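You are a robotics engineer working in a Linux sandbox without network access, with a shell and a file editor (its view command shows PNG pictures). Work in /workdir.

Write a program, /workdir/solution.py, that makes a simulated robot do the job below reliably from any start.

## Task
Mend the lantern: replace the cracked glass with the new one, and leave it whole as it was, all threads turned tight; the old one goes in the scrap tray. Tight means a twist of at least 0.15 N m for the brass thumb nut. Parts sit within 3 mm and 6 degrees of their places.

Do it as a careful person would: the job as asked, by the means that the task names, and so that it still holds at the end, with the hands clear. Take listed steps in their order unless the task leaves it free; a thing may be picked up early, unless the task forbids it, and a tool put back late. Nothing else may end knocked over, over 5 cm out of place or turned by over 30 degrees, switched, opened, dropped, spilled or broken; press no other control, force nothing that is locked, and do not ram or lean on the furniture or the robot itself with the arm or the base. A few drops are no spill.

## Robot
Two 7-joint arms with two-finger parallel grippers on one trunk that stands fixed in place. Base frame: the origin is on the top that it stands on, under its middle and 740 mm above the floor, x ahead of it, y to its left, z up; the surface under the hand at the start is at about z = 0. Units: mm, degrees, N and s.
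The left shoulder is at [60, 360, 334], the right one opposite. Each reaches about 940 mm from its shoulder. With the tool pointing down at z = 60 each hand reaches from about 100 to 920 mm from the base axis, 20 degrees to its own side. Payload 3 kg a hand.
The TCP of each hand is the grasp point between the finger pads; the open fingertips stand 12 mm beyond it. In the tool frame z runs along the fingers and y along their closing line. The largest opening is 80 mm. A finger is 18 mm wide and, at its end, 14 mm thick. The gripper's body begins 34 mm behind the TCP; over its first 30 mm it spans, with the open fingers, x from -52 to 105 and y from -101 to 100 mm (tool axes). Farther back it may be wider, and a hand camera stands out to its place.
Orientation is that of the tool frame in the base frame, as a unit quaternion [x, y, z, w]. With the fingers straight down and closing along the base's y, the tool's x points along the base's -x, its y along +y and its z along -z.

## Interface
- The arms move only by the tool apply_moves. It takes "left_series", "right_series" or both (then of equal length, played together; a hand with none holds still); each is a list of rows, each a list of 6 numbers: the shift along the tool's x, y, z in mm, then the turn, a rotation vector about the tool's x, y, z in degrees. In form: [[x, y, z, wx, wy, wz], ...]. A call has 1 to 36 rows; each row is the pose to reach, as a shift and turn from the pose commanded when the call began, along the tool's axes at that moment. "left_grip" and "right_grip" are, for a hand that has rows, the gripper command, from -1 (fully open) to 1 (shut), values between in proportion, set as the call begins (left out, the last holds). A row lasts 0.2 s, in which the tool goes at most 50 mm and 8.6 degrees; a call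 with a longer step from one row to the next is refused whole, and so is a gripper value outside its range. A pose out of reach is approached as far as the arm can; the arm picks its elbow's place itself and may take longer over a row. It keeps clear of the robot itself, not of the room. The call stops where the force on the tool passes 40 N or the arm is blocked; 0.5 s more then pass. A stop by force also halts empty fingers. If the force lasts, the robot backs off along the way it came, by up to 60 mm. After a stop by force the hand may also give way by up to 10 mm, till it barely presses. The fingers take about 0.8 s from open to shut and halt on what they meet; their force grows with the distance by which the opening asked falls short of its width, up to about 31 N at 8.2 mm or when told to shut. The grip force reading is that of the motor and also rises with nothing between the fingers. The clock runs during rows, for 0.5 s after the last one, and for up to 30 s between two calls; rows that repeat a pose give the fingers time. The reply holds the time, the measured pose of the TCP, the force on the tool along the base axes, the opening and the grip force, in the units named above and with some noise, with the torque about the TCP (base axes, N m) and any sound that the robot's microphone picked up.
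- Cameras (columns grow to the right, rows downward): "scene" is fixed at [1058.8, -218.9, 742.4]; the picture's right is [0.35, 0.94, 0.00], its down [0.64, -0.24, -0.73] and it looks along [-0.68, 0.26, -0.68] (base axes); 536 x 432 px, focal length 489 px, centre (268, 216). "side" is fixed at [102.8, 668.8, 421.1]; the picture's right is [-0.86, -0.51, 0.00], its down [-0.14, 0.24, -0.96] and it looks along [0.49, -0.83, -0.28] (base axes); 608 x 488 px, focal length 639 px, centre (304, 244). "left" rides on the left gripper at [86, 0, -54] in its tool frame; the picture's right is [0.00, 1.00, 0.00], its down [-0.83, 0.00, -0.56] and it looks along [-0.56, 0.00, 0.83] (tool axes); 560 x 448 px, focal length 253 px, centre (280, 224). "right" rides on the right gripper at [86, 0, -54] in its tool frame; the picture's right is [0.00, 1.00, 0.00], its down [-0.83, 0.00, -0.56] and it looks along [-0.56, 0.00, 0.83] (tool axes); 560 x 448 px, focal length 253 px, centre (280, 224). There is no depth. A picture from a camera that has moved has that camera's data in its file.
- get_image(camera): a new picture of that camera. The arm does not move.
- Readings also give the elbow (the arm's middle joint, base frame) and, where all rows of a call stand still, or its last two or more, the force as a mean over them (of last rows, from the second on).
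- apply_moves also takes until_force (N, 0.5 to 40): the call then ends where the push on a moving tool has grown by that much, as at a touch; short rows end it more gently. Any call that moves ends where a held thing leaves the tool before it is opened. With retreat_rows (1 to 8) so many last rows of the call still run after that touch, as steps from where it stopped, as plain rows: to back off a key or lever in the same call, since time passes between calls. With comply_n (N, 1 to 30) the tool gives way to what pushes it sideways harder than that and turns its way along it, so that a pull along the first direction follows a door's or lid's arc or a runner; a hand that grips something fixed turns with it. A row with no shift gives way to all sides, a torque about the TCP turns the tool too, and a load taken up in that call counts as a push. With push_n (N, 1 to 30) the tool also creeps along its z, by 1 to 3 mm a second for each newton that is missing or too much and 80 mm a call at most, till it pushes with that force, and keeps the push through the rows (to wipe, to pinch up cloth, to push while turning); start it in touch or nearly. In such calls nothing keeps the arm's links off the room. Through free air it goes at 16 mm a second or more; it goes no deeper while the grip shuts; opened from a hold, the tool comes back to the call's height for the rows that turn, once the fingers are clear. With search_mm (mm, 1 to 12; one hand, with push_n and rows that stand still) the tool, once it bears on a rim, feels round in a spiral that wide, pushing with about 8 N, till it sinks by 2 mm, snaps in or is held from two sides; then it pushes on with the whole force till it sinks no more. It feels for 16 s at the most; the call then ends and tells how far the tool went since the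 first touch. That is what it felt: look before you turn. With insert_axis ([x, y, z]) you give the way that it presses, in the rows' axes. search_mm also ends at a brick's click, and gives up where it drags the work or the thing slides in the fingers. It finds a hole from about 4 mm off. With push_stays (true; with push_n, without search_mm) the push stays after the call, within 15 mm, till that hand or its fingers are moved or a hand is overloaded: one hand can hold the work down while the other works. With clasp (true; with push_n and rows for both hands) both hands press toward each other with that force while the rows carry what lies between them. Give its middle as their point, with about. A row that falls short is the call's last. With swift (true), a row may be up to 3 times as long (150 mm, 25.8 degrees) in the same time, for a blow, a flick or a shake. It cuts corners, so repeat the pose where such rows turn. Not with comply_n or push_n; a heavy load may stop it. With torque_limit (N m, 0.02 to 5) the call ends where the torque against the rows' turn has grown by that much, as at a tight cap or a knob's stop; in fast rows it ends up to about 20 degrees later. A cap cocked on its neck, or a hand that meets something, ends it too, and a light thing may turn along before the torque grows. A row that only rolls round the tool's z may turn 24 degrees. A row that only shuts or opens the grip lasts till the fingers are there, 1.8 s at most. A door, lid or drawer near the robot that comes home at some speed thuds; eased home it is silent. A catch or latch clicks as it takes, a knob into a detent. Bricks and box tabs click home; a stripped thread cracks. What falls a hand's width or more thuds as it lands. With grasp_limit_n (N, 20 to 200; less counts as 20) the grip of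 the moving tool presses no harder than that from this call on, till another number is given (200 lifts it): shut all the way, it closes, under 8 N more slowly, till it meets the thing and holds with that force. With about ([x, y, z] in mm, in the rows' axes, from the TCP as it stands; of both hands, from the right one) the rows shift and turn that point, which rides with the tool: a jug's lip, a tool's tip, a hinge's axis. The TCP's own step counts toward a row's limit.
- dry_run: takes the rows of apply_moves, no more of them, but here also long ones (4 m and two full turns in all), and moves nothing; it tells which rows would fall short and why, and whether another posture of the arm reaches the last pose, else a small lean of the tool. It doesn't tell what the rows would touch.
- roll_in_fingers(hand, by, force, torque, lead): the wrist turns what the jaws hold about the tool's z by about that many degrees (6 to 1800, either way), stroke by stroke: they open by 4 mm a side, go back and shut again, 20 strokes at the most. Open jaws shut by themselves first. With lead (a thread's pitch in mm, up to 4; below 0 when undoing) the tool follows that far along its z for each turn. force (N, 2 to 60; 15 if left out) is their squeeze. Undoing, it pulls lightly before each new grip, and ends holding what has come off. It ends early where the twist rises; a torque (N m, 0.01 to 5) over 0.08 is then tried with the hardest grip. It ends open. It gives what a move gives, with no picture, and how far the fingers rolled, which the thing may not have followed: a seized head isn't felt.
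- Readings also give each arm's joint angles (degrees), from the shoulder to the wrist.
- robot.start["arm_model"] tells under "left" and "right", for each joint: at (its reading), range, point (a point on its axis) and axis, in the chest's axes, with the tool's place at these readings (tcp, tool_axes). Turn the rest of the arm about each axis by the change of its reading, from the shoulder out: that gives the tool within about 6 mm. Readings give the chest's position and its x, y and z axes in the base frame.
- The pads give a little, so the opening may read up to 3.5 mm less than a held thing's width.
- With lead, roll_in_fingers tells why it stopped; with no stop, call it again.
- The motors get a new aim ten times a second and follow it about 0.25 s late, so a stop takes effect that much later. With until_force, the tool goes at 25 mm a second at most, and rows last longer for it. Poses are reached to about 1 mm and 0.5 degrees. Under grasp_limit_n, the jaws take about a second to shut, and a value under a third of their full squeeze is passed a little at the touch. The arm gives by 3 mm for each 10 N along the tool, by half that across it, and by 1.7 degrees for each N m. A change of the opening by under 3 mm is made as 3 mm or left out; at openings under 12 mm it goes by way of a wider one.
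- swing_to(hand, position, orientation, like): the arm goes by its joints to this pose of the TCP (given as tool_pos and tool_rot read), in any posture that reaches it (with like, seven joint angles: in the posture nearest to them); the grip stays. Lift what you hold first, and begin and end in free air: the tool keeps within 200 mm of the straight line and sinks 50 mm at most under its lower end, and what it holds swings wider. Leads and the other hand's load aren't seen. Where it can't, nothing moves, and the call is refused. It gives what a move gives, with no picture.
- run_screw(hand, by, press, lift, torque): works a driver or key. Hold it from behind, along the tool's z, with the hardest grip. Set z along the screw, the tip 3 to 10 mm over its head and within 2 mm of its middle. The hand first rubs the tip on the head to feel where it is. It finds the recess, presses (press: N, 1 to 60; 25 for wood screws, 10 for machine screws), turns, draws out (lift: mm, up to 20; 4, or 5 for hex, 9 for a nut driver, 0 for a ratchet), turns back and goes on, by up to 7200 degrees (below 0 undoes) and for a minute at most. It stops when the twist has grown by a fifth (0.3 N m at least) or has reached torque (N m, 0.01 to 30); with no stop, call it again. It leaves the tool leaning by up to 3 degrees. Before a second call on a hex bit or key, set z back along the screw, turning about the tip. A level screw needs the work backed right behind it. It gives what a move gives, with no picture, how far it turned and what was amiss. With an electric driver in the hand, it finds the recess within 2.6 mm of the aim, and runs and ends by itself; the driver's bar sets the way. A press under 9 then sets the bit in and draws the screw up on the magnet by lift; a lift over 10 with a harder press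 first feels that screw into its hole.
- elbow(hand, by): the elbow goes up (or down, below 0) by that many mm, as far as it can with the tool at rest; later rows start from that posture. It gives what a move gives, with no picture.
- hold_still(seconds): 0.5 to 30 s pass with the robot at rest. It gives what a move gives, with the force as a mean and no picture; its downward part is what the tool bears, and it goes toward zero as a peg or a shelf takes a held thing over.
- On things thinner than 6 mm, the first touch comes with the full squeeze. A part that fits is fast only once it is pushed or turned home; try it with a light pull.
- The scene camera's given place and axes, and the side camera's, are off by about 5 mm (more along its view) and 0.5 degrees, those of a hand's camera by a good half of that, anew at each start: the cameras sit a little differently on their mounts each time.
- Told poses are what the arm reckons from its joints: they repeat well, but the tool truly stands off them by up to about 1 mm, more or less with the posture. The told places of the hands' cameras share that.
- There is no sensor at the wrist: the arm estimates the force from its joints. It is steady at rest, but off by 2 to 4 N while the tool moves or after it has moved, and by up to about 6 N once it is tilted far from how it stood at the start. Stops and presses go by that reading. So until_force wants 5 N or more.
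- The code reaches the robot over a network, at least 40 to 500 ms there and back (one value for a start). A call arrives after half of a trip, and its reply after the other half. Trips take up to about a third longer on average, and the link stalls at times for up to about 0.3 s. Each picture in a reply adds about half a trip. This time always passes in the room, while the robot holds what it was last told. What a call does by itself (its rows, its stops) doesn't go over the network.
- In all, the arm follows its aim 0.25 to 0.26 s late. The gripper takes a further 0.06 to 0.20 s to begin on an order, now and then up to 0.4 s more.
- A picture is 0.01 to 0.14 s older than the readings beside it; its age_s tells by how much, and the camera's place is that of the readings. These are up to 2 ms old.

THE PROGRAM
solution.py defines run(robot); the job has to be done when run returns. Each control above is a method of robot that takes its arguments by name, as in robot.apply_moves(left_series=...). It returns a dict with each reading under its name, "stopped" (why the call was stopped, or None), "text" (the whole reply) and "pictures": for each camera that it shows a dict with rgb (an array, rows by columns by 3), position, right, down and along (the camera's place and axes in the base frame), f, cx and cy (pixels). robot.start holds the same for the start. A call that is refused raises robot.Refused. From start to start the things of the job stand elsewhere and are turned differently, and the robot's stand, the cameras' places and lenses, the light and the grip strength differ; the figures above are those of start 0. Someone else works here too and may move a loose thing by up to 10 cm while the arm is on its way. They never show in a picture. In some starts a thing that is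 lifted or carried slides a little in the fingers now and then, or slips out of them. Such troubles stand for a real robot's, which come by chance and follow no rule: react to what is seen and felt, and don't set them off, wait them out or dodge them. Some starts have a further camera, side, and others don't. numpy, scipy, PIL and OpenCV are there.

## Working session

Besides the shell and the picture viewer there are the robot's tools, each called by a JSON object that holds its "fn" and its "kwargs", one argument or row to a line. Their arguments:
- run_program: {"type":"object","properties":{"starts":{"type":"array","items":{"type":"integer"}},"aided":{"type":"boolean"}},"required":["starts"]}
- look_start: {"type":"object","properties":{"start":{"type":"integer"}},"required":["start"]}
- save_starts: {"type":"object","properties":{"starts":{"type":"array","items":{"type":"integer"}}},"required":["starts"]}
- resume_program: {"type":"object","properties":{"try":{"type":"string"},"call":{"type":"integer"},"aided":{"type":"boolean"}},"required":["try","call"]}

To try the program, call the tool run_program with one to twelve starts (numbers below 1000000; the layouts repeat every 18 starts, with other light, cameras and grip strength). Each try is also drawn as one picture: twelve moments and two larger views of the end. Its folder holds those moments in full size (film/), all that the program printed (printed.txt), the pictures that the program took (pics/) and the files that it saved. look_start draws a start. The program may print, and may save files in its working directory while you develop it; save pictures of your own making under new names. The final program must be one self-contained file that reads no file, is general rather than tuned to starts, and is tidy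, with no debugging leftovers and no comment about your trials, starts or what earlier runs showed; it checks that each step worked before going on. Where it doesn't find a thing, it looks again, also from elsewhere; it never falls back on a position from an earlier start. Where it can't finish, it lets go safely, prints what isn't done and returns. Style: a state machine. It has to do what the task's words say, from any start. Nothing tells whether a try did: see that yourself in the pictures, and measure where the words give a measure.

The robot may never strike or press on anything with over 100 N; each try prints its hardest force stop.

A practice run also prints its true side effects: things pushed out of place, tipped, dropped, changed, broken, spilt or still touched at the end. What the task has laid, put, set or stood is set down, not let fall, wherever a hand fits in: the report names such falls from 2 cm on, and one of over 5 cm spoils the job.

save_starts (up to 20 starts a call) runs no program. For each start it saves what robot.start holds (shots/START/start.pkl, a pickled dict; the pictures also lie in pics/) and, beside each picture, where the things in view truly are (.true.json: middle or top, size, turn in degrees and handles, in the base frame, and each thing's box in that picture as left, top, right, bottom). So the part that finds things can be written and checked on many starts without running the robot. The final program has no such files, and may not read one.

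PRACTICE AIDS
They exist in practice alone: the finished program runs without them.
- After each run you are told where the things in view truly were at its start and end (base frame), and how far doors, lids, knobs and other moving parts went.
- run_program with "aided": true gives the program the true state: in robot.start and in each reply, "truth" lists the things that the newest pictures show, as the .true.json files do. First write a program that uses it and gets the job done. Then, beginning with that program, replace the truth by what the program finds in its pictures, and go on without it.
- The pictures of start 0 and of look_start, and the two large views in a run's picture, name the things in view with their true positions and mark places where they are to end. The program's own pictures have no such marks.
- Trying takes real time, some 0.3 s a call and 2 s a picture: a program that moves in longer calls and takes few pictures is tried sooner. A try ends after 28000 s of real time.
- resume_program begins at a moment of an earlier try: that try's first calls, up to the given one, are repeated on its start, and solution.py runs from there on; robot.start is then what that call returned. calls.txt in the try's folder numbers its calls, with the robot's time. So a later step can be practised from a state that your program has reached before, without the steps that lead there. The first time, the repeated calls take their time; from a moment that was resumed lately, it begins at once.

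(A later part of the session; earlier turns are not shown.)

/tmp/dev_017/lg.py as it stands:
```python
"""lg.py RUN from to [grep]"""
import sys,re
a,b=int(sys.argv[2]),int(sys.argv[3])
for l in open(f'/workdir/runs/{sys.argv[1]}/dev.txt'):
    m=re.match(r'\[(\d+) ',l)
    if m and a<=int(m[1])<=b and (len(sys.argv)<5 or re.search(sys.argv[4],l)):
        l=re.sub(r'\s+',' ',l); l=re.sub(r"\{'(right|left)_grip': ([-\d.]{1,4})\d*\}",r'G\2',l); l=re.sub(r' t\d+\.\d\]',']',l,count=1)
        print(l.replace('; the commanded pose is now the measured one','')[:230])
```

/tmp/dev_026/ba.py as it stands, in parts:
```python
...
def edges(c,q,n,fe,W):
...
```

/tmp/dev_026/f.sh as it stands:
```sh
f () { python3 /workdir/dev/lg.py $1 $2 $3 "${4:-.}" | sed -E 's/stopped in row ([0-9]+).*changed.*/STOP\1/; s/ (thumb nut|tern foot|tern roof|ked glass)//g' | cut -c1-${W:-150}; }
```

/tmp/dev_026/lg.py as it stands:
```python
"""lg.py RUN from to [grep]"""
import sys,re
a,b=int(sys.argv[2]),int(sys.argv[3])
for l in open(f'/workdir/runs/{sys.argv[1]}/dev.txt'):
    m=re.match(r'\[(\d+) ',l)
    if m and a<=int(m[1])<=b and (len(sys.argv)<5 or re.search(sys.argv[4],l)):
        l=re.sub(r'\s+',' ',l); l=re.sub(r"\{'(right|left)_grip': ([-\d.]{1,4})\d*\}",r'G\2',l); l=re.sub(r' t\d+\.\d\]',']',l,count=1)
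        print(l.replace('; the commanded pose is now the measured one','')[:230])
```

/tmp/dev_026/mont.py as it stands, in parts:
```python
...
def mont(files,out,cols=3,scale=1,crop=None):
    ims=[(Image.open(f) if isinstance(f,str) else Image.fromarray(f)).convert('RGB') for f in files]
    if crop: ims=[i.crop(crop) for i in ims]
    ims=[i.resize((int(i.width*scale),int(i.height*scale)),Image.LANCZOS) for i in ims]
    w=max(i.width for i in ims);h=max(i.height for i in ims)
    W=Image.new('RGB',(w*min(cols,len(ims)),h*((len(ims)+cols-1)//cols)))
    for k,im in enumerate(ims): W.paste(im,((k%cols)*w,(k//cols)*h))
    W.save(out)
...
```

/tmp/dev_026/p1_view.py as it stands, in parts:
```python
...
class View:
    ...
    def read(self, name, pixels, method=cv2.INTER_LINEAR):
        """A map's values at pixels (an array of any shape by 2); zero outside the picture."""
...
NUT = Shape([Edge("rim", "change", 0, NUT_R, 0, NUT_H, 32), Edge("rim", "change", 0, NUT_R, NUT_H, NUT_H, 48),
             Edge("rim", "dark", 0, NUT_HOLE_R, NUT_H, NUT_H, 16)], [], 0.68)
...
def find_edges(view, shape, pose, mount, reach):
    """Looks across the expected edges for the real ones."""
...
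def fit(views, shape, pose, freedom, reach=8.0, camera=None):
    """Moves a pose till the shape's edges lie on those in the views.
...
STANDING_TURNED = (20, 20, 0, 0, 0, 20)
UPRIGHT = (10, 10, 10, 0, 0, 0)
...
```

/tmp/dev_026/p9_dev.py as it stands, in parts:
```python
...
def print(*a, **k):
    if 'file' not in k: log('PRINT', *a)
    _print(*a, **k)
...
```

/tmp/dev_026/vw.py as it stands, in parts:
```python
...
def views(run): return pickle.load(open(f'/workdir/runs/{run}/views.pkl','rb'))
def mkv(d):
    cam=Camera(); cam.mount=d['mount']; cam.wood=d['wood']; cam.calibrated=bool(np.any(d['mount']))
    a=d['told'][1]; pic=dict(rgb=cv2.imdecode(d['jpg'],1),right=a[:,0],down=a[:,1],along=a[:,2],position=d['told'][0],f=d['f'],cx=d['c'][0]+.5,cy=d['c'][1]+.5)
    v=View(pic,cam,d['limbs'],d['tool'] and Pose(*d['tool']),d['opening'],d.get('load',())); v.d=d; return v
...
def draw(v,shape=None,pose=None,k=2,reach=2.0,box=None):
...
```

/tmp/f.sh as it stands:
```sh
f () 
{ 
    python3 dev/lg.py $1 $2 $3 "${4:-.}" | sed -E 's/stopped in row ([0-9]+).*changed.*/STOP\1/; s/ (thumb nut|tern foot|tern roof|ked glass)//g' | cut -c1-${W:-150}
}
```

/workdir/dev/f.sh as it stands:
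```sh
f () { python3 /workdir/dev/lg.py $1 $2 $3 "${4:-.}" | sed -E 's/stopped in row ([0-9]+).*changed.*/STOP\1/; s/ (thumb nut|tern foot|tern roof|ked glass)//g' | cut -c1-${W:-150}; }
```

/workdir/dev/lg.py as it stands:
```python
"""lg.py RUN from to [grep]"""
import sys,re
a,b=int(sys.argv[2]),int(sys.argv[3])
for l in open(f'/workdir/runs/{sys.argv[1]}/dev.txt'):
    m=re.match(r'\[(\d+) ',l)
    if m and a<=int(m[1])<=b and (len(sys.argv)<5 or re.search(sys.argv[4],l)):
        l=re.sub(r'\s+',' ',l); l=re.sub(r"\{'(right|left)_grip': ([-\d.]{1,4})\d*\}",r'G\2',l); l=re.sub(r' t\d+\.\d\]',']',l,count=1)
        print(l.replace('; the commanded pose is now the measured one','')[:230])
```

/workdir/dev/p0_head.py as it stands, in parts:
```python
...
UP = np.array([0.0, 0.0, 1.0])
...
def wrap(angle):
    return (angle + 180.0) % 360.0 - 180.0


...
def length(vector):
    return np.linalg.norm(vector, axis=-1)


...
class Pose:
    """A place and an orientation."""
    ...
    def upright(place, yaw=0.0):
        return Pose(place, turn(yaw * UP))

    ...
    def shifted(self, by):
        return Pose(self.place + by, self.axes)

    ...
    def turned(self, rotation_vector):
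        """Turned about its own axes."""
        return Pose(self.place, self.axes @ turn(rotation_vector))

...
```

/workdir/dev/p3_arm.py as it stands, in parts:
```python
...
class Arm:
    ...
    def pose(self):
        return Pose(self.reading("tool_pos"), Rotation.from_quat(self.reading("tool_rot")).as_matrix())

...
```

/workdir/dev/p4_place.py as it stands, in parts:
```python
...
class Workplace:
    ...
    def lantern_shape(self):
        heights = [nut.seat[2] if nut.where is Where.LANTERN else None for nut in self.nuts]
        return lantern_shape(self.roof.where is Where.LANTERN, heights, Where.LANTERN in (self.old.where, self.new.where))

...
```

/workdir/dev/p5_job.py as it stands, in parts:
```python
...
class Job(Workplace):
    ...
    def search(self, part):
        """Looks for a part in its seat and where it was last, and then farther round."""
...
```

```bash
cd /workdir; . dev/f.sh; W=150 f 028_start140 932 962 | grep -v "fit "; echo; W=150 f 028_start140 1019 1028 | grep -v "fit ";  W=150 f 028_start140 702 709 | grep -v "fit "
```

```text
[932] r 2 [426.1 -71. 151. ] y-185.8 tilt0.2 F[1.7, -0.6, 1.1] Tz0.05 w31.9 g0.0 
[933] r 2 [426. -71.7 150.9] y-185.3 tilt0.1 F[1.2, -0.4, 0.7] Tz0.08 w31.9 g0.0 
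[934] r 2 [426.4 -71.4 152.1] y-185.7 tilt0.3 F[2.3, -1.0, -0.3] Tz0.12 w31.9 g0.1 
[935] r 1 G1.0 [426.4 -71.4 152.1] y-185.8 tilt0.3 F[2.3, -1.1, -0.2] Tz0.09 w22.7 g30.1 
[936] r 9 {'torque_limit': 0.25} [426.5 -71.5 152. ] y-218.2 tilt0.1 F[2.6, -0.4, 0.5] Tz-0.07 w22.3 g29.8 stopped in row 6 (right hand): the torque g
[937] r 5 [425.7 -71.2 152.2] y-227.2 tilt0.1 F[2.8, 1.9, 2.1] Tz0.28 w23.0 g30.0 
[938] r 1 G0.19 [426.6 -71.1 151.9] y-228.0 tilt0.2 F[2.0, -0.9, 0.3] Tz0.12 w32.1 g0.0 
[938] TWIST 0.16 
[939] r 1 G0.19 [426.6 -71. 152. ] y-228.0 tilt0.2 F[1.9, -0.8, 0.3] Tz0.12 w32.1 g0.0 
[941] r 3 [426. -71.4 152.1] y-185.2 tilt0.0 F[1.6, 0.0, 0.2] Tz0.08 w32.1 g0.1 
[943] r 2 [426. -71.3 151.9] y-185.8 tilt0.0 F[2.0, -0.4, 0.8] Tz0.07 w32.1 g0.1 
[944] r 2 [426.3 -72.3 151.4] y-185.3 tilt0.0 F[1.6, -1.0, 0.9] Tz0.05 w32.1 g0.0 
[945] r 2 [426.2 -71.2 151.2] y-185.8 tilt0.0 F[2.2, -0.6, 1.1] Tz0.03 w32.1 g0.0 
[946] r 1 G1.0 [426.2 -71.5 151.3] y-185.8 tilt0.1 F[2.0, -1.7, 1.6] Tz0.02 w23.5 g30.2 
[947] r 9 {'torque_limit': 0.25} [426.3 -71.5 151.3] y-187.2 tilt0.1 F[1.3, -0.4, 0.3] Tz0.03 w23.7 g30.4 stopped in row 2 (right hand): the torque gr
[948] r 5 [426. -71.4 151.2] y-196.9 tilt0.1 F[1.8, -2.8, 1.0] Tz0.26 w23.9 g30.2 
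[949] r 1 G0.19 [426. -71.4 151.2] y-197.0 tilt0.1 F[1.8, -2.0, 1.0] Tz0.07 w31.9 g0.1 
[949] TWIST 0.19 
[950] r 1 G0.19 [426. -71.4 151.2] y-196.9 tilt0.1 F[1.7, -1.9, 1.0] Tz0.07 w31.9 g0.1 
[952] r 2 [426.2 -71.6 151.1] y-185.5 tilt0.1 F[1.9, 0.8, 0.9] Tz-0.03 w31.9 g0.0 
[954] r 2 [426.2 -71.6 151.2] y-185.6 tilt0.1 F[1.9, 0.9, 0.9] Tz-0.03 w31.9 g0.1 
[955] r 2 [426. -70.7 152.3] y-185.6 tilt0.2 F[1.4, 0.0, 0.3] Tz-0.01 w31.9 g0.0 
[956] r 2 [427.1 -71.7 151.1] y-185.6 tilt0.5 F[1.7, -0.4, 2.2] Tz0.16 w31.9 g0.0 
[957] r 1 G1.0 [427.1 -71.8 151.1] y-185.5 tilt0.5 F[1.9, -0.6, 2.0] Tz0.21 w23.5 g29.8 
[958] r 9 {'torque_limit': 0.25} [427.2 -71.9 151.1] y-187.0 tilt0.4 F[1.6, -0.6, 0.8] Tz0.09 w23.7 g30.1 stopped in row 2 (right hand): the torque gr
[959] r 5 [427.1 -72. 151.1] y-197.0 tilt0.3 F[1.8, -0.3, 1.5] Tz0.18 w23.9 g29.6 
[960] r 1 G0.19 [427.1 -72. 151. ] y-197.1 tilt0.3 F[2.0, 1.0, 0.6] Tz0.01 w31.9 g0.2 
[960] TWIST 0.17 
[961] r 1 G0.19 [427.1 -72. 151. ] y-197.1 tilt0.3 F[2.2, 0.9, 0.5] Tz0.01 w31.9 g0.0 

[1019] r 2 [426.4 -72. 166.3] y-184.9 tilt0.1 F[2.2, -0.1, 1.9] Tz-0.02 w37.7 g0.0 
[1020] r 2 [426.3 -70.9 165.3] y-184.8 tilt0.5 F[2.6, -0.1, 1.6] Tz-0.03 w37.7 g0.0 
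[1021] r 2 [425.7 -72.2 165.2] y-184.9 tilt0.1 F[2.4, -1.2, 1.1] Tz0.01 w37.7 g0.0 
[1022] r 5 {'until_force': 7.0} [425.3 -71.9 151.1] y-184.8 tilt0.0 F[2.7, -0.6, 2.4] Tz-0.15 w37.7 g0.0 
[1023] r 1 G1.0 [425.3 -71.9 151.3] y-184.8 tilt0.1 F[3.2, -0.3, 2.4] Tz-0.1 w23.2 g30.0 
[1024] r 9 {'torque_limit': 0.25} [425.3 -71.8 151.3] y-185.6 tilt0.0 F[2.9, -0.9, 2.8] Tz0.06 w23.4 g29.8 stopped in row 2 (right hand): the torque g
[1025] r 5 [425.4 -71.7 151.2] y-195.1 tilt0.0 F[2.5, -0.4, 1.8] Tz0.3 w23.9 g30.1 
[1026] r 1 G0.19 [425.4 -71.8 151.2] y-195.7 tilt0.0 F[2.5, -0.6, 1.9] Tz0.05 w31.9 g0.0 
[1026] TWIST 0.25 
[1028] r 7 [425.2 -71.8 221.2] y-195.7 tilt0.0 F[2.2, -0.2, -0.2] Tz-0.08 w31.9 g0.1 
[1028] STATE INSPECT None dry 50 real 1983 cpu 20 
[702] r 2 [340.2 -1.5 152. ] y-6.5 tilt0.4 F[1.5, -0.5, 0.0] Tz-0.11 w31.6 g0.1 
[703] r 2 [341. -2. 151.1] y-6.0 tilt0.2 F[1.9, -0.4, -0.3] Tz0.04 w31.6 g0.1 
[704] r 2 [340.9 -2. 152.1] y-6.5 tilt0.2 F[1.7, -1.0, 1.0] Tz0.11 w31.6 g0.2 
[705] r 1 G1.0 [340.9 -1.9 152. ] y-6.3 tilt0.2 F[2.0, -0.7, 0.9] Tz0.2 w22.5 g29.9 
[706] r 7 {'torque_limit': 0.25} [340.7 -1.8 152. ] y-12.6 tilt0.3 F[1.3, -0.9, -0.3] Tz0.25 w22.4 g30.6 stopped in row 2 (right hand): the torque gre
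[707] r 5 [340.6 -1.7 151.9] y-22.5 tilt0.2 F[2.4, 0.8, 0.7] Tz0.43 w23.2 g30.0 
[708] r 1 G0.19 [340.7 -1.7 151.8] y-22.8 tilt0.2 F[0.9, -1.0, 0.4] Tz0.14 w32.3 g0.0 
[708] TWIST 0.29 
```

```bash
cd /workdir; . dev/f.sh; W=260 f 028_start151 932 952 | grep -v "fit " ; echo;  W=260 f 028_start151 952 1040 | grep -v "fit " | awk 'NR<6 || /PRINT|reach|r [0-9]+ [\[G]/' | cut -c1-260| head -20; echo; W=260 f 028_start151 1310 1600 | grep -v "fit " | awk 'NR<16 || !/dry r/' | head -40
```

```text
[932] r 7 [279.3 362.7 221.2] y-113.1 tilt0.4 F[-0.2, -0.8, -0.5] Tz-0.04 w32.4 g0.1 
[932] STATE PICK_UP nut dry 212 real 1800 cpu 29 
[934] r 36 G-0.1 [290.7 -95.3 250. ] y34.7 tilt0.3 F[0.5, -2.9, 2.0] Tz-0.01 w44.4 g0.1 
[935] r 12 G-0.1 [ 356.8 -111. 249.8] y-43.8 tilt0.4 F[0.3, 0.2, 0.3] Tz-0.08 w44.4 g0.1 
[937] r 2 [ 355.6 -111.5 250.2] y-44.2 tilt0.3 F[1.2, 0.6, 0.6] Tz-0.09 w44.4 g0.0 
[938] r 2 [ 356.6 -111.4 250.1] y-44.2 tilt0.3 F[-0.4, 0.9, 1.0] Tz-0.13 w44.4 g0.0 
[939] r 36 {'until_force': 7.0} [ 356.8 -110.5 96.7] y-44.2 tilt0.3 F[0.4, 0.6, 0.7] Tz-0.07 w44.4 g0.2 stopped in row 33 (right hand): the arm was blocked (forearm on something outside) 
[940] r 2 [ 357.9 -108.6 95.8] y-44.3 tilt0.8 F[-0.1, 0.1, -0.3] Tz-0.04 w44.4 g0.0 stopped in row 2 (right hand): the arm was blocked (forearm on something outside) 
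[940] PRINT PICK_UP: the right arm did not get there: stopped in row 2 (right hand): the arm was blocked (forearm on something outside) 
[941] r 1 G-0.3 [ 357.9 -108.6 95.8] y-44.3 tilt0.8 F[0.0, 0.1, -0.2] Tz-0.04 w54.4 g0.1 
[942] r 29 {'until_force': 15.0} [ 356.6 -110.5 238.5] y-44.3 tilt0.8 F[0.5, 0.2, 1.0] Tz-0.09 w54.4 g0.0 
[942] STATE PICK_UP nut dry 213 real 1827 cpu 30 
[944] r 27 G-0.1 [ 356.4 -111.4 89.4] y-260.2 tilt0.2 F[0.1, 0.0, 1.9] Tz0.0 w44.4 g0.1 
[946] r 2 [ 356.1 -111.4 90.2] y-260.1 tilt0.2 F[0.0, 0.2, 0.8] Tz-0.03 w44.4 g0.1 
[947] r 16 {'until_force': 7.0} [ 356.1 -111.3 15.3] y-260.2 tilt0.3 F[1.1, 0.5, 2.6] Tz0.01 w44.4 g0.2 
[949] r 2 [ 357. -111.1 15.1] y-259.8 tilt0.3 F[-0.4, 1.4, 1.8] Tz-0.1 w44.4 g0.1 
[950] r 1 G1.0 [ 357. -111.1 15.1] y-259.8 tilt0.2 F[-0.2, 1.5, 1.8] Tz-0.1 w24.0 g30.6 
[951] r 5 {'until_force': 12.0} [ 356.9 -111.1 30.9] y-259.8 tilt0.3 F[0.2, 1.0, -0.3] Tz-0.14 w24.0 g31.3 
[952] STATE SET_NUT nut dry 214 real 1847 cpu 30 

[952] STATE SET_NUT nut dry 214 real 1847 cpu 30 
[953] dry r 27/36 at [220. 221. 175.] y20 roll54 to [208. 278. 212.] y85 the other arm 
[954] dry r 27/36 at [238. 246. 175.] y22 roll51 to [208. 278. 212.] y85 the other arm 
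[955] dry r 27/36 at [225. 238. 175.] y20 roll54 to [208. 278. 212.] y85 the other arm 
[956] dry r 26/36 at [219. 238. 175.] y30 roll45 to [208. 278. 212.] y85 the other arm 
[1036] r 36 [398.3 93.5 296.6] y-246.3 tilt0.2 F[-0.5, 1.6, -0.5] Tz0.04 w23.8 g31.1 
[1037] r 36 [267.6 260.9 196.4] y45.9 tilt0.2 F[-1.1, -0.6, 1.2] Tz0.04 w23.8 g30.8 ['right hand out of reach, approached as far as the arm can: row 34 (row 34: the arm would meet the other arm; short by 8.0 mm and 4.0 degrees)'] 
[1037] PRINT SET_NUT: the right arm did not get there: out of reach 

[1310] r 2 [208.8 277.1 150.7] y84.5 tilt0.2 F[0.1, -1.7, 1.2] Tz0.01 w31.6 g0.1 
[1311] r 2 [208.5 277.8 151.9] y85.1 tilt0.3 F[0.5, -0.6, 1.1] Tz-0.03 w31.6 g0.1 
[1312] r 1 G1.0 [208.7 277.8 151.8] y85.1 tilt0.2 F[1.3, -0.9, 1.1] Tz-0.04 w22.8 g30.6 
[1313] r 9 {'torque_limit': 0.25} [208.7 277.7 151.8] y83.1 tilt0.2 F[-1.0, -3.0, 2.4] Tz0.16 w22.4 g30.6 stopped in row 2 (right hand): the torque grew by the amount asked 
[1314] r 5 [208.8 278. 151.8] y73.3 tilt0.3 F[0.6, -0.5, 0.6] Tz0.22 w23.2 g31.1 
[1315] r 1 G0.19 [208.7 278. 151.7] y73.2 tilt0.3 F[1.0, -0.9, 0.1] Tz-0.03 w32.2 g0.0 
[1315] TWIST 0.25 
[1317] r 7 [208.9 277.5 204.9] y73.2 tilt0.3 F[-0.2, 1.1, 1.0] Tz-0.08 w32.2 g0.0 ['right hand out of reach, approached as far as the arm can: row 5 (row 5: the arm would meet the other arm; short by 6.0 mm and 0.0 degrees)'] 
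[1317] PRINT TIGHTEN: the right arm did not get there: out of reach 
[1318] r 1 G-0.0 [208.7 277.5 204.7] y73.2 tilt0.3 F[-0.2, 1.0, 1.0] Tz-0.08 w42.2 g0.0 
[1319] r 2 {'until_force': 15.0} [208.7 277.5 204.7] y73.2 tilt0.3 F[-0.2, 1.0, 1.0] Tz-0.08 w42.2 g0.0 ['right hand out of reach, approached as far as the arm can: row 1 (row 1: the arm would meet the other arm; short by 5.0 mm a
[1319] STATE INSPECT None dry 378 real 2427 cpu 38 
[1320] dry r 0/16 at [209. 278. 232.] y73 roll4 to [213. 204. 450.] y75 the other arm 
[1321] dry r 0/16 at [209. 278. 232.] y73 roll4 to [213. 204. 450.] y75 the other arm 
[1322] dry r 0/16 at [209. 278. 232.] y73 roll4 to [213. 204. 450.] y75 the other arm 
[1517] r 29 [ 414. -138.9 205.1] y73.2 tilt0.3 F[0.3, 0.7, 2.3] Tz-0.05 w42.2 g0.1 
[1518] l 2 [497.7 119. 699.9] y-29.0 tilt0.2 F[-2.2, -1.3, -1.7] Tz-0.12 w74.8 g0.1 
[1519] l 0 [548.7 252.5 699.8] y-12.6 tilt0.1 F[-1.0, -2.9, -0.9] Tz-0.12 w74.8 g0.0 
[1537] r 29 G-1.0 [263.6 201.7 450.2] y-260.8 tilt0.2 F[0.1, -0.2, 1.4] Tz-0.01 w80.0 g0.0 
[1596] r 10 G-1.0 [352.7 268.6 449.9] y-205.5 tilt0.1 F[0.3, -1.0, 1.6] Tz-0.05 w80.0 g0.1 
[1597] STATE DONE None dry 649 real 2566 cpu 43 
[1597] PRINT The lantern is mended, and the cracked glass is in the tray. 
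```

```bash
cd /workdir; . dev/f.sh; W=200 f 028_start187 420 432 | grep -v "dry r" ; echo;  W=200 f 028_start205 424 435 | grep -v "dry r"; echo; W=200 f 028_start205 591 692 | grep -v "dry r"
```

```text
[420] r 15 {'until_force': 6.0} [138.3 91.4 38.4] y-159.6 tilt0.6 F[-0.8, -0.2, -0.9] Tz0.13 w27.5 g29.6 STOP12
[421] r 1 G-0.1 [138.2 91.5 38.4] y-159.6 tilt0.6 F[-0.8, -0.2, 1.0] Tz0.12 w47.6 g0.1 
[422] r 9 [137. 91.2 124.7] y-159.6 tilt0.6 F[-1.6, -1.0, -0.4] Tz0.02 w47.6 g0.1 
[423] fit ROOF [57] [139.2 92.3 0. ] y-249.3 t0.0 d[-0.1 0. 0. ] s1.00 ok [139.0, 92.0, 33.0] y-69.0 t0 
[423] STATE PICK_UP cracked glass dry 77 real 614 cpu 12 
[427] r 28 G-1.0 [245.3 321.2 188.9] y26.1 tilt0.4 F[0.1, -1.6, 0.6] Tz-0.16 w79.5 g0.0 
[428] fit LANTERN [58] [246.2 320.6 0. ] y48.7 t0.0 d[ 0.3 -0.3 0. ] s0.84 ok [246.0, 320.0, 71.0] y-131.0 t0 
[429] r 2 [246.2 320.8 190.1] y26.7 tilt0.1 F[-0.1, -1.2, 0.3] Tz-0.25 w79.5 g0.1 
[430] r 16 {'until_force': 7.0} [245.9 321. 115.1] y26.7 tilt0.1 F[0.4, -1.4, 1.3] Tz0.08 w79.5 g0.0 
[431] fit LANTERN [59] [246.2 320.9 0. ] y49.2 t0.0 d[0. 0.3 0. ] s0.34 BAD [246.0, 320.0, 71.0] y-131.0 t0 
[431] best_fit 8 of 17 
[431] fit LANTERN [59] [246.1 321. 0. ] y49.3 t0.0 d[3.9 4.4 0. ] s0.34 BAD [246.0, 320.0, 71.0] y-131.0 t0 
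[431] PRINT PICK_UP: the lantern is not where it was 
[432] r 7 {'until_force': 15.0} [245.6 320.9 148.5] y26.6 tilt0.1 F[-1.3, -0.4, 0.7] Tz0.11 w79.5 g0.0 
[432] STATE LOOK_AGAIN None dry 80 real 624 cpu 12 

[424] fit ROOF [57] [ 390. -126.3 0. ] y-18.0 t0.0 d[0.1 0.2 0. ] s0.93 ok [390.0, -126.0, 33.0] y162.0 t0 
[424] STATE PICK_UP cracked glass dry 79 real 714 cpu 11 
[428] r 32 G-1.0 [247.1 318.1 190.3] y24.8 tilt0.1 F[1.2, -0.2, 0.5] Tz-0.08 w79.6 g0.1 
[429] fit LANTERN [58] [247.1 317.5 0. ] y47.7 t0.0 d[ 0.6 -0.6 0. ] s0.87 ok [246.0, 317.0, 71.0] y-132.0 t0 
[430] r 2 [247.6 317.4 190.2] y25.7 tilt0.2 F[1.3, 1.7, 1.3] Tz0.02 w79.6 g0.1 
[431] r 2 [247.6 317.5 190.1] y25.7 tilt0.4 F[1.8, 1.0, 1.1] Tz-0.11 w79.6 g0.1 
[432] r 2 [246.6 317.5 190. ] y25.7 tilt0.3 F[1.6, -0.8, 1.5] Tz-0.04 w79.6 g0.1 
[433] r 16 {'until_force': 7.0} [246.7 317.8 114.6] y25.8 tilt0.2 F[-0.1, -1.3, 1.2] Tz-0.18 w79.6 g0.2 
[434] fit LANTERN [59] [246.9 317.4 0. ] y47.8 t0.0 d[-0.1 -0.1 0. ] s0.31 BAD [246.0, 317.0, 71.0] y-132.0 t0 
[434] best_fit 8 of 17 
[434] fit LANTERN [59] [246.9 317.4 0. ] y47.7 t0.0 d[3.8 3.9 0. ] s0.31 BAD [246.0, 317.0, 71.0] y-132.0 t0 
[434] PRINT PICK_UP: the lantern is not where it was 
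[435] r 7 {'until_force': 15.0} [247.1 318. 149.2] y25.7 tilt0.3 F[-0.2, 0.4, 0.8] Tz0.04 w79.6 g0.1 
[435] STATE LOOK_AGAIN None dry 82 real 729 cpu 12 

[591] fit GLASS [79] [ 22.2 197.7 16.9] y33.8 t0.1 d[-0.6 -0.6 0.5] s0.82 ok glass [23.0, 198.0, 72.0] y-44.0 t0 | [339.0, 513.0, 59.0] y159.0 t0 
[591] STATE SEAT_GLASS new glass dry 166 real 908 cpu 16 
[673] r 36 [204.4 -90.2 125.7] y33.9 tilt0.5 F[-0.6, 0.7, -0.5] Tz-0.16 w54.6 g33.1 
[674] r 36 [ 389.2 -123.7 239.6] y33.8 tilt0.5 F[0.5, 2.3, -0.8] Tz0.09 w54.6 g33.3 
[675] r 9 [ 408.3 -126.4 170.5] y33.8 tilt0.3 F[-0.2, 0.2, -0.2] Tz0.13 w54.6 g32.8 
[676] l 2 [189.9 945.7 500.2] y77.3 tilt0.2 F[-0.2, -0.7, 0.7] Tz-0.13 w74.8 g0.1 
[677] l 0 [547.6 250.6 700.3] y-12.6 tilt0.1 F[1.0, -0.3, 0.3] Tz-0.17 w74.8 g0.1 
[679] r 36 [393.2 77.3 380.2] y50.2 tilt0.4 F[1.4, -1.1, 0.5] Tz0.04 w54.6 g33.4 
[680] r 36 [326.7 218.8 191.8] y61.3 tilt0.6 F[-0.4, -1.0, 0.2] Tz0.02 w54.6 g33.5 
[681] r 11 [245.3 317.8 192.4] y69.8 tilt0.7 F[0.1, -1.1, -0.5] Tz0.12 w54.6 g32.9 
[682] fit GLASS [80] [245.7 317.9 95.5] y69.8 t0.3 d[ 0. 0.1 -0.1] s0.82 ok glass [245.0, 318.0, 150.0] y-7.0 t0 | [339.0, 513.0, 59.0] y159.0 t0 
[682] fit LANTERN [80] [246.9 317.6 0. ] y48.3 t0.0 d[0.5 0. 0. ] s0.81 ok [246.0, 317.0, 71.0] y-132.0 t0 
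[683] r 2 [247.5 317.6 190.9] y69.8 tilt0.6 F[0.0, 0.7, 0.2] Tz-0.02 w54.6 g32.6 
[684] r 2 [246.4 318.1 190.5] y70.3 tilt0.6 F[0.1, 0.9, 1.0] Tz-0.12 w54.6 g33.2 
[685] r 2 [247.4 317.7 191. ] y69.8 tilt0.7 F[0.5, -0.4, -0.5] Tz-0.14 w54.6 g33.4 
[686] r 23 {'until_force': 7.0} [247.2 317.8 122.7] y69.9 tilt0.6 F[1.1, -0.1, 0.4] Tz0.13 w54.6 g33.2 
[687] r 11 {'until_force': 6.0} [247.3 317.9 117.7] y69.8 tilt0.6 F[0.5, -1.6, 1.6] Tz-0.04 w54.6 g32.9 ["right hand out of reach, approached as far as the arm can: row 8 (row 8: the arm would meet th
[688] fit GLASS [81] [247.4 317.6 21. ] y69.8 t0.3 d[-0.1 -0.3 0.2] s0.60 ok glass [247.0, 318.0, 75.0] y-7.0 t0 | [339.0, 513.0, 59.0] y159.0 t0 
[688] best_fit 5 of 33 
[688] fit GLASS [81] [247.4 317.6 21. ] y69.8 t0.3 d[-0.1 -0.3 0.2] s0.60 ok glass [247.0, 318.0, 75.0] y-7.0 t0 | [339.0, 513.0, 59.0] y159.0 t0 
[689] r 19 {'until_force': 12.0} [247.2 317.7 191.1] y69.8 tilt0.6 F[0.9, 0.7, -0.9] Tz-0.1 w54.6 g33.3 
[689] PRINT SEAT_GLASS: the new glass does not go into its place 
[690] r 3 {'until_force': 15.0} [247.1 317.7 200.3] y69.8 tilt0.7 F[0.8, 1.1, 1.2] Tz-0.01 w54.6 g32.8 
[690] STATE PUT_ASIDE new glass dry 248 real 1075 cpu 20 
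[692] r 36 [150.3 102.1 121.3] y-269.4 tilt0.5 F[1.0, 0.7, -0.4] Tz0.17 w54.6 g33.1 
```

```bash
cd /workdir; cat > /tmp/a.py <<'E'
import sys; sys.path.insert(0,'/workdir/dev')
from vw import *
ims=[]
for run,p in (('028_start187',Pose.upright((246.2,320.9,0),49.2)),('028_start205',Pose.upright((246.9,317.4,0),47.8))):
    V=views(run); v=mkv(V[59]); sh=lantern_shape(False,[None,None],True)
    ims.append(draw(v,sh,p,2,2.5)[:760])
    m=find_edges(v,sh,p,None,2.5); print([(c,(m.channels==c).sum()) for c in set(m.channels)])
mont(ims,'/tmp/o.png',2,0.8)
E
python3 /tmp/a.py; grep -h "fit LANTERN" runs/02[4-8]*/dev.txt | grep -o " s[0-9.]* [A-Za-z]*" | sort | uniq -c | awk '{printf "%s:%s ", $2,$1}'
```

```text
[(np.str_('iron'), np.int64(54)), (np.str_('brass'), np.int64(73))]
[(np.str_('iron'), np.int64(54)), (np.str_('brass'), np.int64(62))]
s0.04:1 s0.31:2 s0.34:2 s0.41:1 s0.44:1 s0.46:1 s0.47:1 s0.49:2 s0.50:3 s0.52:3 s0.53:3 s0.54:2 s0.55:1 s0.56:3 s0.58:7 s0.59:2 s0.60:3 s0.61:5 s0.62:5 s0.63:3 s0.64:3 s0.65:7 s0.66:2 s0.67:11 s0.68:3 s0.69:6 s0.70:6 s0.71:8 s0.72:8 s0.73:12 s0.74:14 s0.75:14 s0.76:19 s0.77:23 s0.78:22 s0.79:26 s0.80:23 s0.81:37 s0.82:21 s0.83:41 s0.84:36 s0.85:60 s0.86:54 s0.87:59 s0.88:110 s0.89:80 s0.90:127 s0.91:111 s0.92:182 s0.93:89 s0.94:210 s0.95:48 s0.96:201 s0.97:48 s0.98:238 s1.00:270 
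```

View /tmp/o.png

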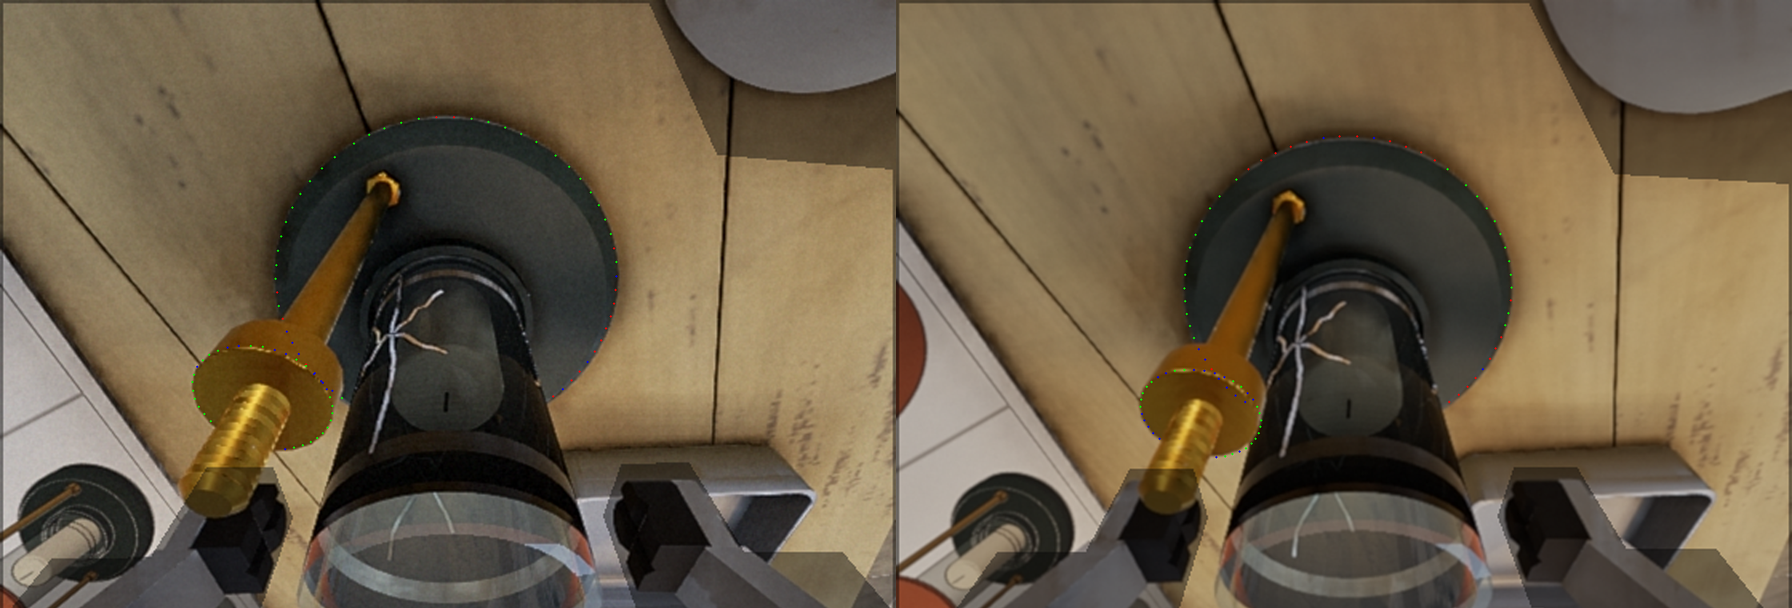

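```bash
cd /workdir; cat > /tmp/a.py <<'E'
import sys; sys.path.insert(0,'/workdir/dev')
from vw import *
ims=[]
for run,p in (('028_start187',Pose.upright((246.2,320.9,0),49.2)),('028_start205',Pose.upright((246.9,317.4,0),47.8))):
    V=views(run); v=mkv(V[59]); sh=lantern_shape(False,[None,None],True)
    ims.append(draw(v,sh,p,3,2.5)[900:,500:1400])
mont(ims,'/tmp/o.png',2,0.8)
E
python3 /tmp/a.py
```

```text
(no output)
```

View /tmp/o.png

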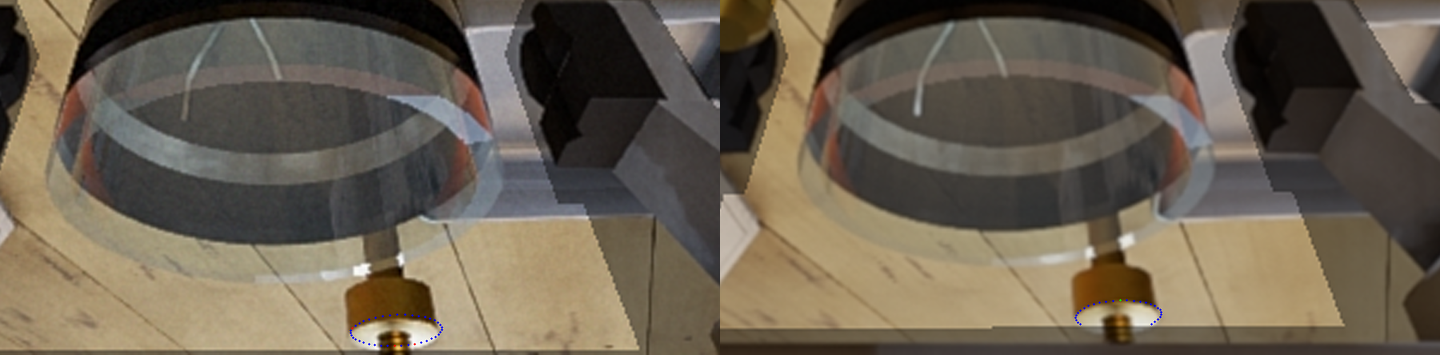

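```bash
cd /workdir; cat > /tmp/a.py <<'E'
import sys,re,os; sys.path.insert(0,'/workdir/dev')
from vw import *
R=[]
for run in sorted(glob.glob('/workdir/runs/02[678]*')):
    if not os.path.exists(run+'/views.pkl'): continue
    V=views(run.split('/')[-1]); st=''
    for l in open(run+'/dev.txt'):
        if 'STATE' in l: st=l.split('STATE ')[1].split(' dry')[0]
        m=re.search(r'fit LANTERN \[(\d+)\] \[(.*?)\] y(\S+)',l)
        if m and st in('PICK_UP cracked glass','SEAT_GLASS new glass','SEAT_ROOF roof'):
            v=mkv(V[int(m[1])]); p=Pose.upright([float(x) for x in m[2].split()],float(m[3]))
            sh=lantern_shape(False,[None,None],'SEAT_GLASS' not in st)
            s2=sh._replace(edges=[e._replace(channel='change') if e.channel=='brass' else e for e in sh.edges])
            q=p.shifted((.8,-.6,0)).turned((0,0,1))
            a,b=fit([v],sh,q,STANDING_TURNED),fit([v],s2,q,STANDING_TURNED)
            wa=[fit([v],sh,p.turned((0,0,w)),STANDING_TURNED) for w in (-30,30,60)]; wb=[fit([v],s2,p.turned((0,0,w)),STANDING_TURNED) for w in (-30,30,60)]
            R.append((a.support,b.support,length(a.pose.place-b.pose.place),wrap(a.pose.yaw-b.pose.yaw),max(x.support*x.good for x in wa),max(x.support*x.good for x in wb)))
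R=np.array(R); np.set_printoptions(precision=2); print(len(R)); print(np.percentile(R,[0,5,25,50,75,95,100],axis=0))
E
python3 /tmp/a.py
```

```text
91
[[ 0.31  0.39  0.01 -0.25  0.    0.  ]
 [ 0.49  0.52  0.03 -0.17  0.    0.  ]
 [ 0.67  0.73  0.05 -0.05  0.    0.  ]
 [ 0.88  0.87  0.08 -0.    0.    0.  ]
 [ 0.93  0.96  0.13  0.05  0.    0.36]
 [ 1.    1.    0.33  0.11  0.    0.48]
 [ 1.    1.    0.5   0.33  0.39  0.63]]
```

```bash
cd /workdir; sed -i 's/max(x.support\*x.good for x in wa),max(x.support\*x.good for x in wb)/max(x.support for x in wa),max(x.support for x in wb)/; s/; wb=\[fit.*$/; wb=[fit([v],sh,p.shifted(25*heading(w)),STANDING_TURNED) for w in (0,120,240)]; wb=[x if length(x.pose.place-p.place)>3 else x._replace(support=0) for x in wb]/' /tmp/a.py; python3 /tmp/a.py
```

```text
91
[[ 0.31  0.39  0.01 -0.25  0.02  0.  ]
 [ 0.49  0.52  0.03 -0.17  0.07  0.05]
 [ 0.67  0.73  0.05 -0.05  0.09  0.09]
 [ 0.88  0.87  0.08 -0.    0.13  0.11]
 [ 0.93  0.96  0.13  0.05  0.19  0.15]
 [ 1.    1.    0.33  0.11  0.9   0.21]
 [ 1.    1.    0.5   0.33  0.97  0.46]]
```

```bash
cd /workdir; cat > /tmp/a.py <<'E'
import sys,re,os; sys.path.insert(0,'/workdir/dev')
from vw import *
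np.set_printoptions(precision=2)
def U(r,ch='dark'): return NUT._replace(edges=NUT.edges[:2]+[NUT.edges[2]._replace(radius=r,channel=ch)])
for run in sorted(glob.glob('/workdir/runs/02[678]*')):
    if not os.path.exists(run+'/views.pkl'): continue
    L=open(run+'/dev.txt').read().split('\n'); V=None
    for i,l in enumerate(L):
        m=re.search(r'noted nut \w+ \[(.*?)\] tilt (\d+)',l)
        if m and int(m[2])<30:
            V=V or views(run.split('/')[-1])
            ns=[int(x) for x in re.search(r'fit NUT \[(.*?)\]',L[i-1])[1].split(',')]; vs=[mkv(V[n]) for n in ns]
            c=np.array([float(x) for x in m[1].split()]); p=Pose.upright(c-6*UP)
            print(run[-12:],l[:6],c,[ (round(fit(vs,s,p,UPRIGHT).support,2)) for s in (NUT,U(3.6),U(3.8),U(4.0))], np.array([fit([v],NUT,p,UPRIGHT).support-fit([v],U(3.8),p,UPRIGHT).support for v in vs]))
E
python3 /tmp/a.py
```

```text
026_start115 [415 t [187.1 186.3   6. ] [0.95, 0.94, 0.35, 0.0] [0.66 0.59 0.88]
026_start115 [710 t [277.2 -24.4   6. ] [0.94, 0.67, 0.54, 0.23] [0.69 0.59 0.44]
/026_start60 [701 t [272.   20.7   6. ] [0.89, 0.42, 0.02, 0.0] [0.94 0.91 0.85]
/026_start64 [499 t [662.9 -23.6   6. ] [0.9, 0.31, 0.06, 0.0] [0.78 0.88 0.93]
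/026_start66 [877 t [ 507.2 -122.2    6. ] [0.92, 0.9, 0.46, 0.1] [0.55 0.56 0.55]
/026_start79 [238 t [182.1 167.4   6. ] [0.93, 0.94, 0.75, 0.38] [0. 0. 0.]
028_start140 [226 t [322.3 203.4   6. ] [0.93, 0.93, 0.62, 0.21] [0.   0.   0.25]
028_start142 [177 t [658.6 -22.8   6. ] [0.94, 0.94, 0.94, 0.29] [0.   0.07 0.14]
028_start142 [763 t [444.7 169.2   6. ] [0.93, 0.93, 0.85, 0.42] [-0.02  0.01  0.  ]
028_start142 [799 t [451.9 156.6   6. ] [0.9, 0.9, 0.83, 0.31] [0.05 0.   0.  ]
028_start142 [1195  [553.   64.5   6. ] [0.93, 0.93, 0.9, 0.31] [0. 0. 0.]
028_start143 [208 t [322.   14.7 137. ] [0.92, 0.92, 0.92, 0.69] [ 0.   -0.01  0.  ]
028_start144 [252 t [414.2 117.6   6. ] [0.73, 0.94, 0.95, 0.83] [-0.25 -0.15 -0.28]
028_start144 [598 t [407.8 119.6   8.8] [0.58, 0.94, 0.94, 0.92] [-0.5  -0.39 -0.26]
028_start144 [643 t [ 471.8 -223.     6.9] [0.58, 0.94, 0.94, 0.9] [-0.43 -0.31 -0.19]
028_start144 [673 t [ 484.2 -149.9    7.6] [0.62, 0.91, 0.91, 0.85] [-0.25 -0.1  -0.3 ]
028_start144 [807 t [484.5 118.1   6. ] [0.71, 0.95, 0.9, 0.83] [-0.25 -0.51 -0.06]
028_start144 [848 t [484.3 117.2   8.2] [0.46, 0.95, 0.9, 0.79] [-0.31 -0.62 -0.44]
028_start144 [890 t [ 473.  -224.4    8.4] [0.65, 0.94, 0.94, 0.94] [-0.3  -0.18 -0.12]
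028_start144 [935 t [546.3  28.3   8.5] [0.6, 0.94, 0.94, 0.92] [-0.25 -0.39 -0.3 ]
028_start144 [977 t [ 471.8 -225.4    6. ] [0.73, 0.93, 0.93, 0.92] [-0.18 -0.06 -0.25]
028_start144 [1000  [ 471.6 -225.3    7.9] [0.67, 0.94, 0.94, 0.9] [-0.31 -0.06 -0.38]
028_start144 [1063  [ 484.9 -201.     6. ] [0.75, 0.91, 0.91, 0.91] [-0.03 -0.29 -0.26]
028_start144 [1086  [ 484.9 -201.     6. ] [0.69, 0.92, 0.92, 0.81] [-0.06 -0.36  0.  ]
```

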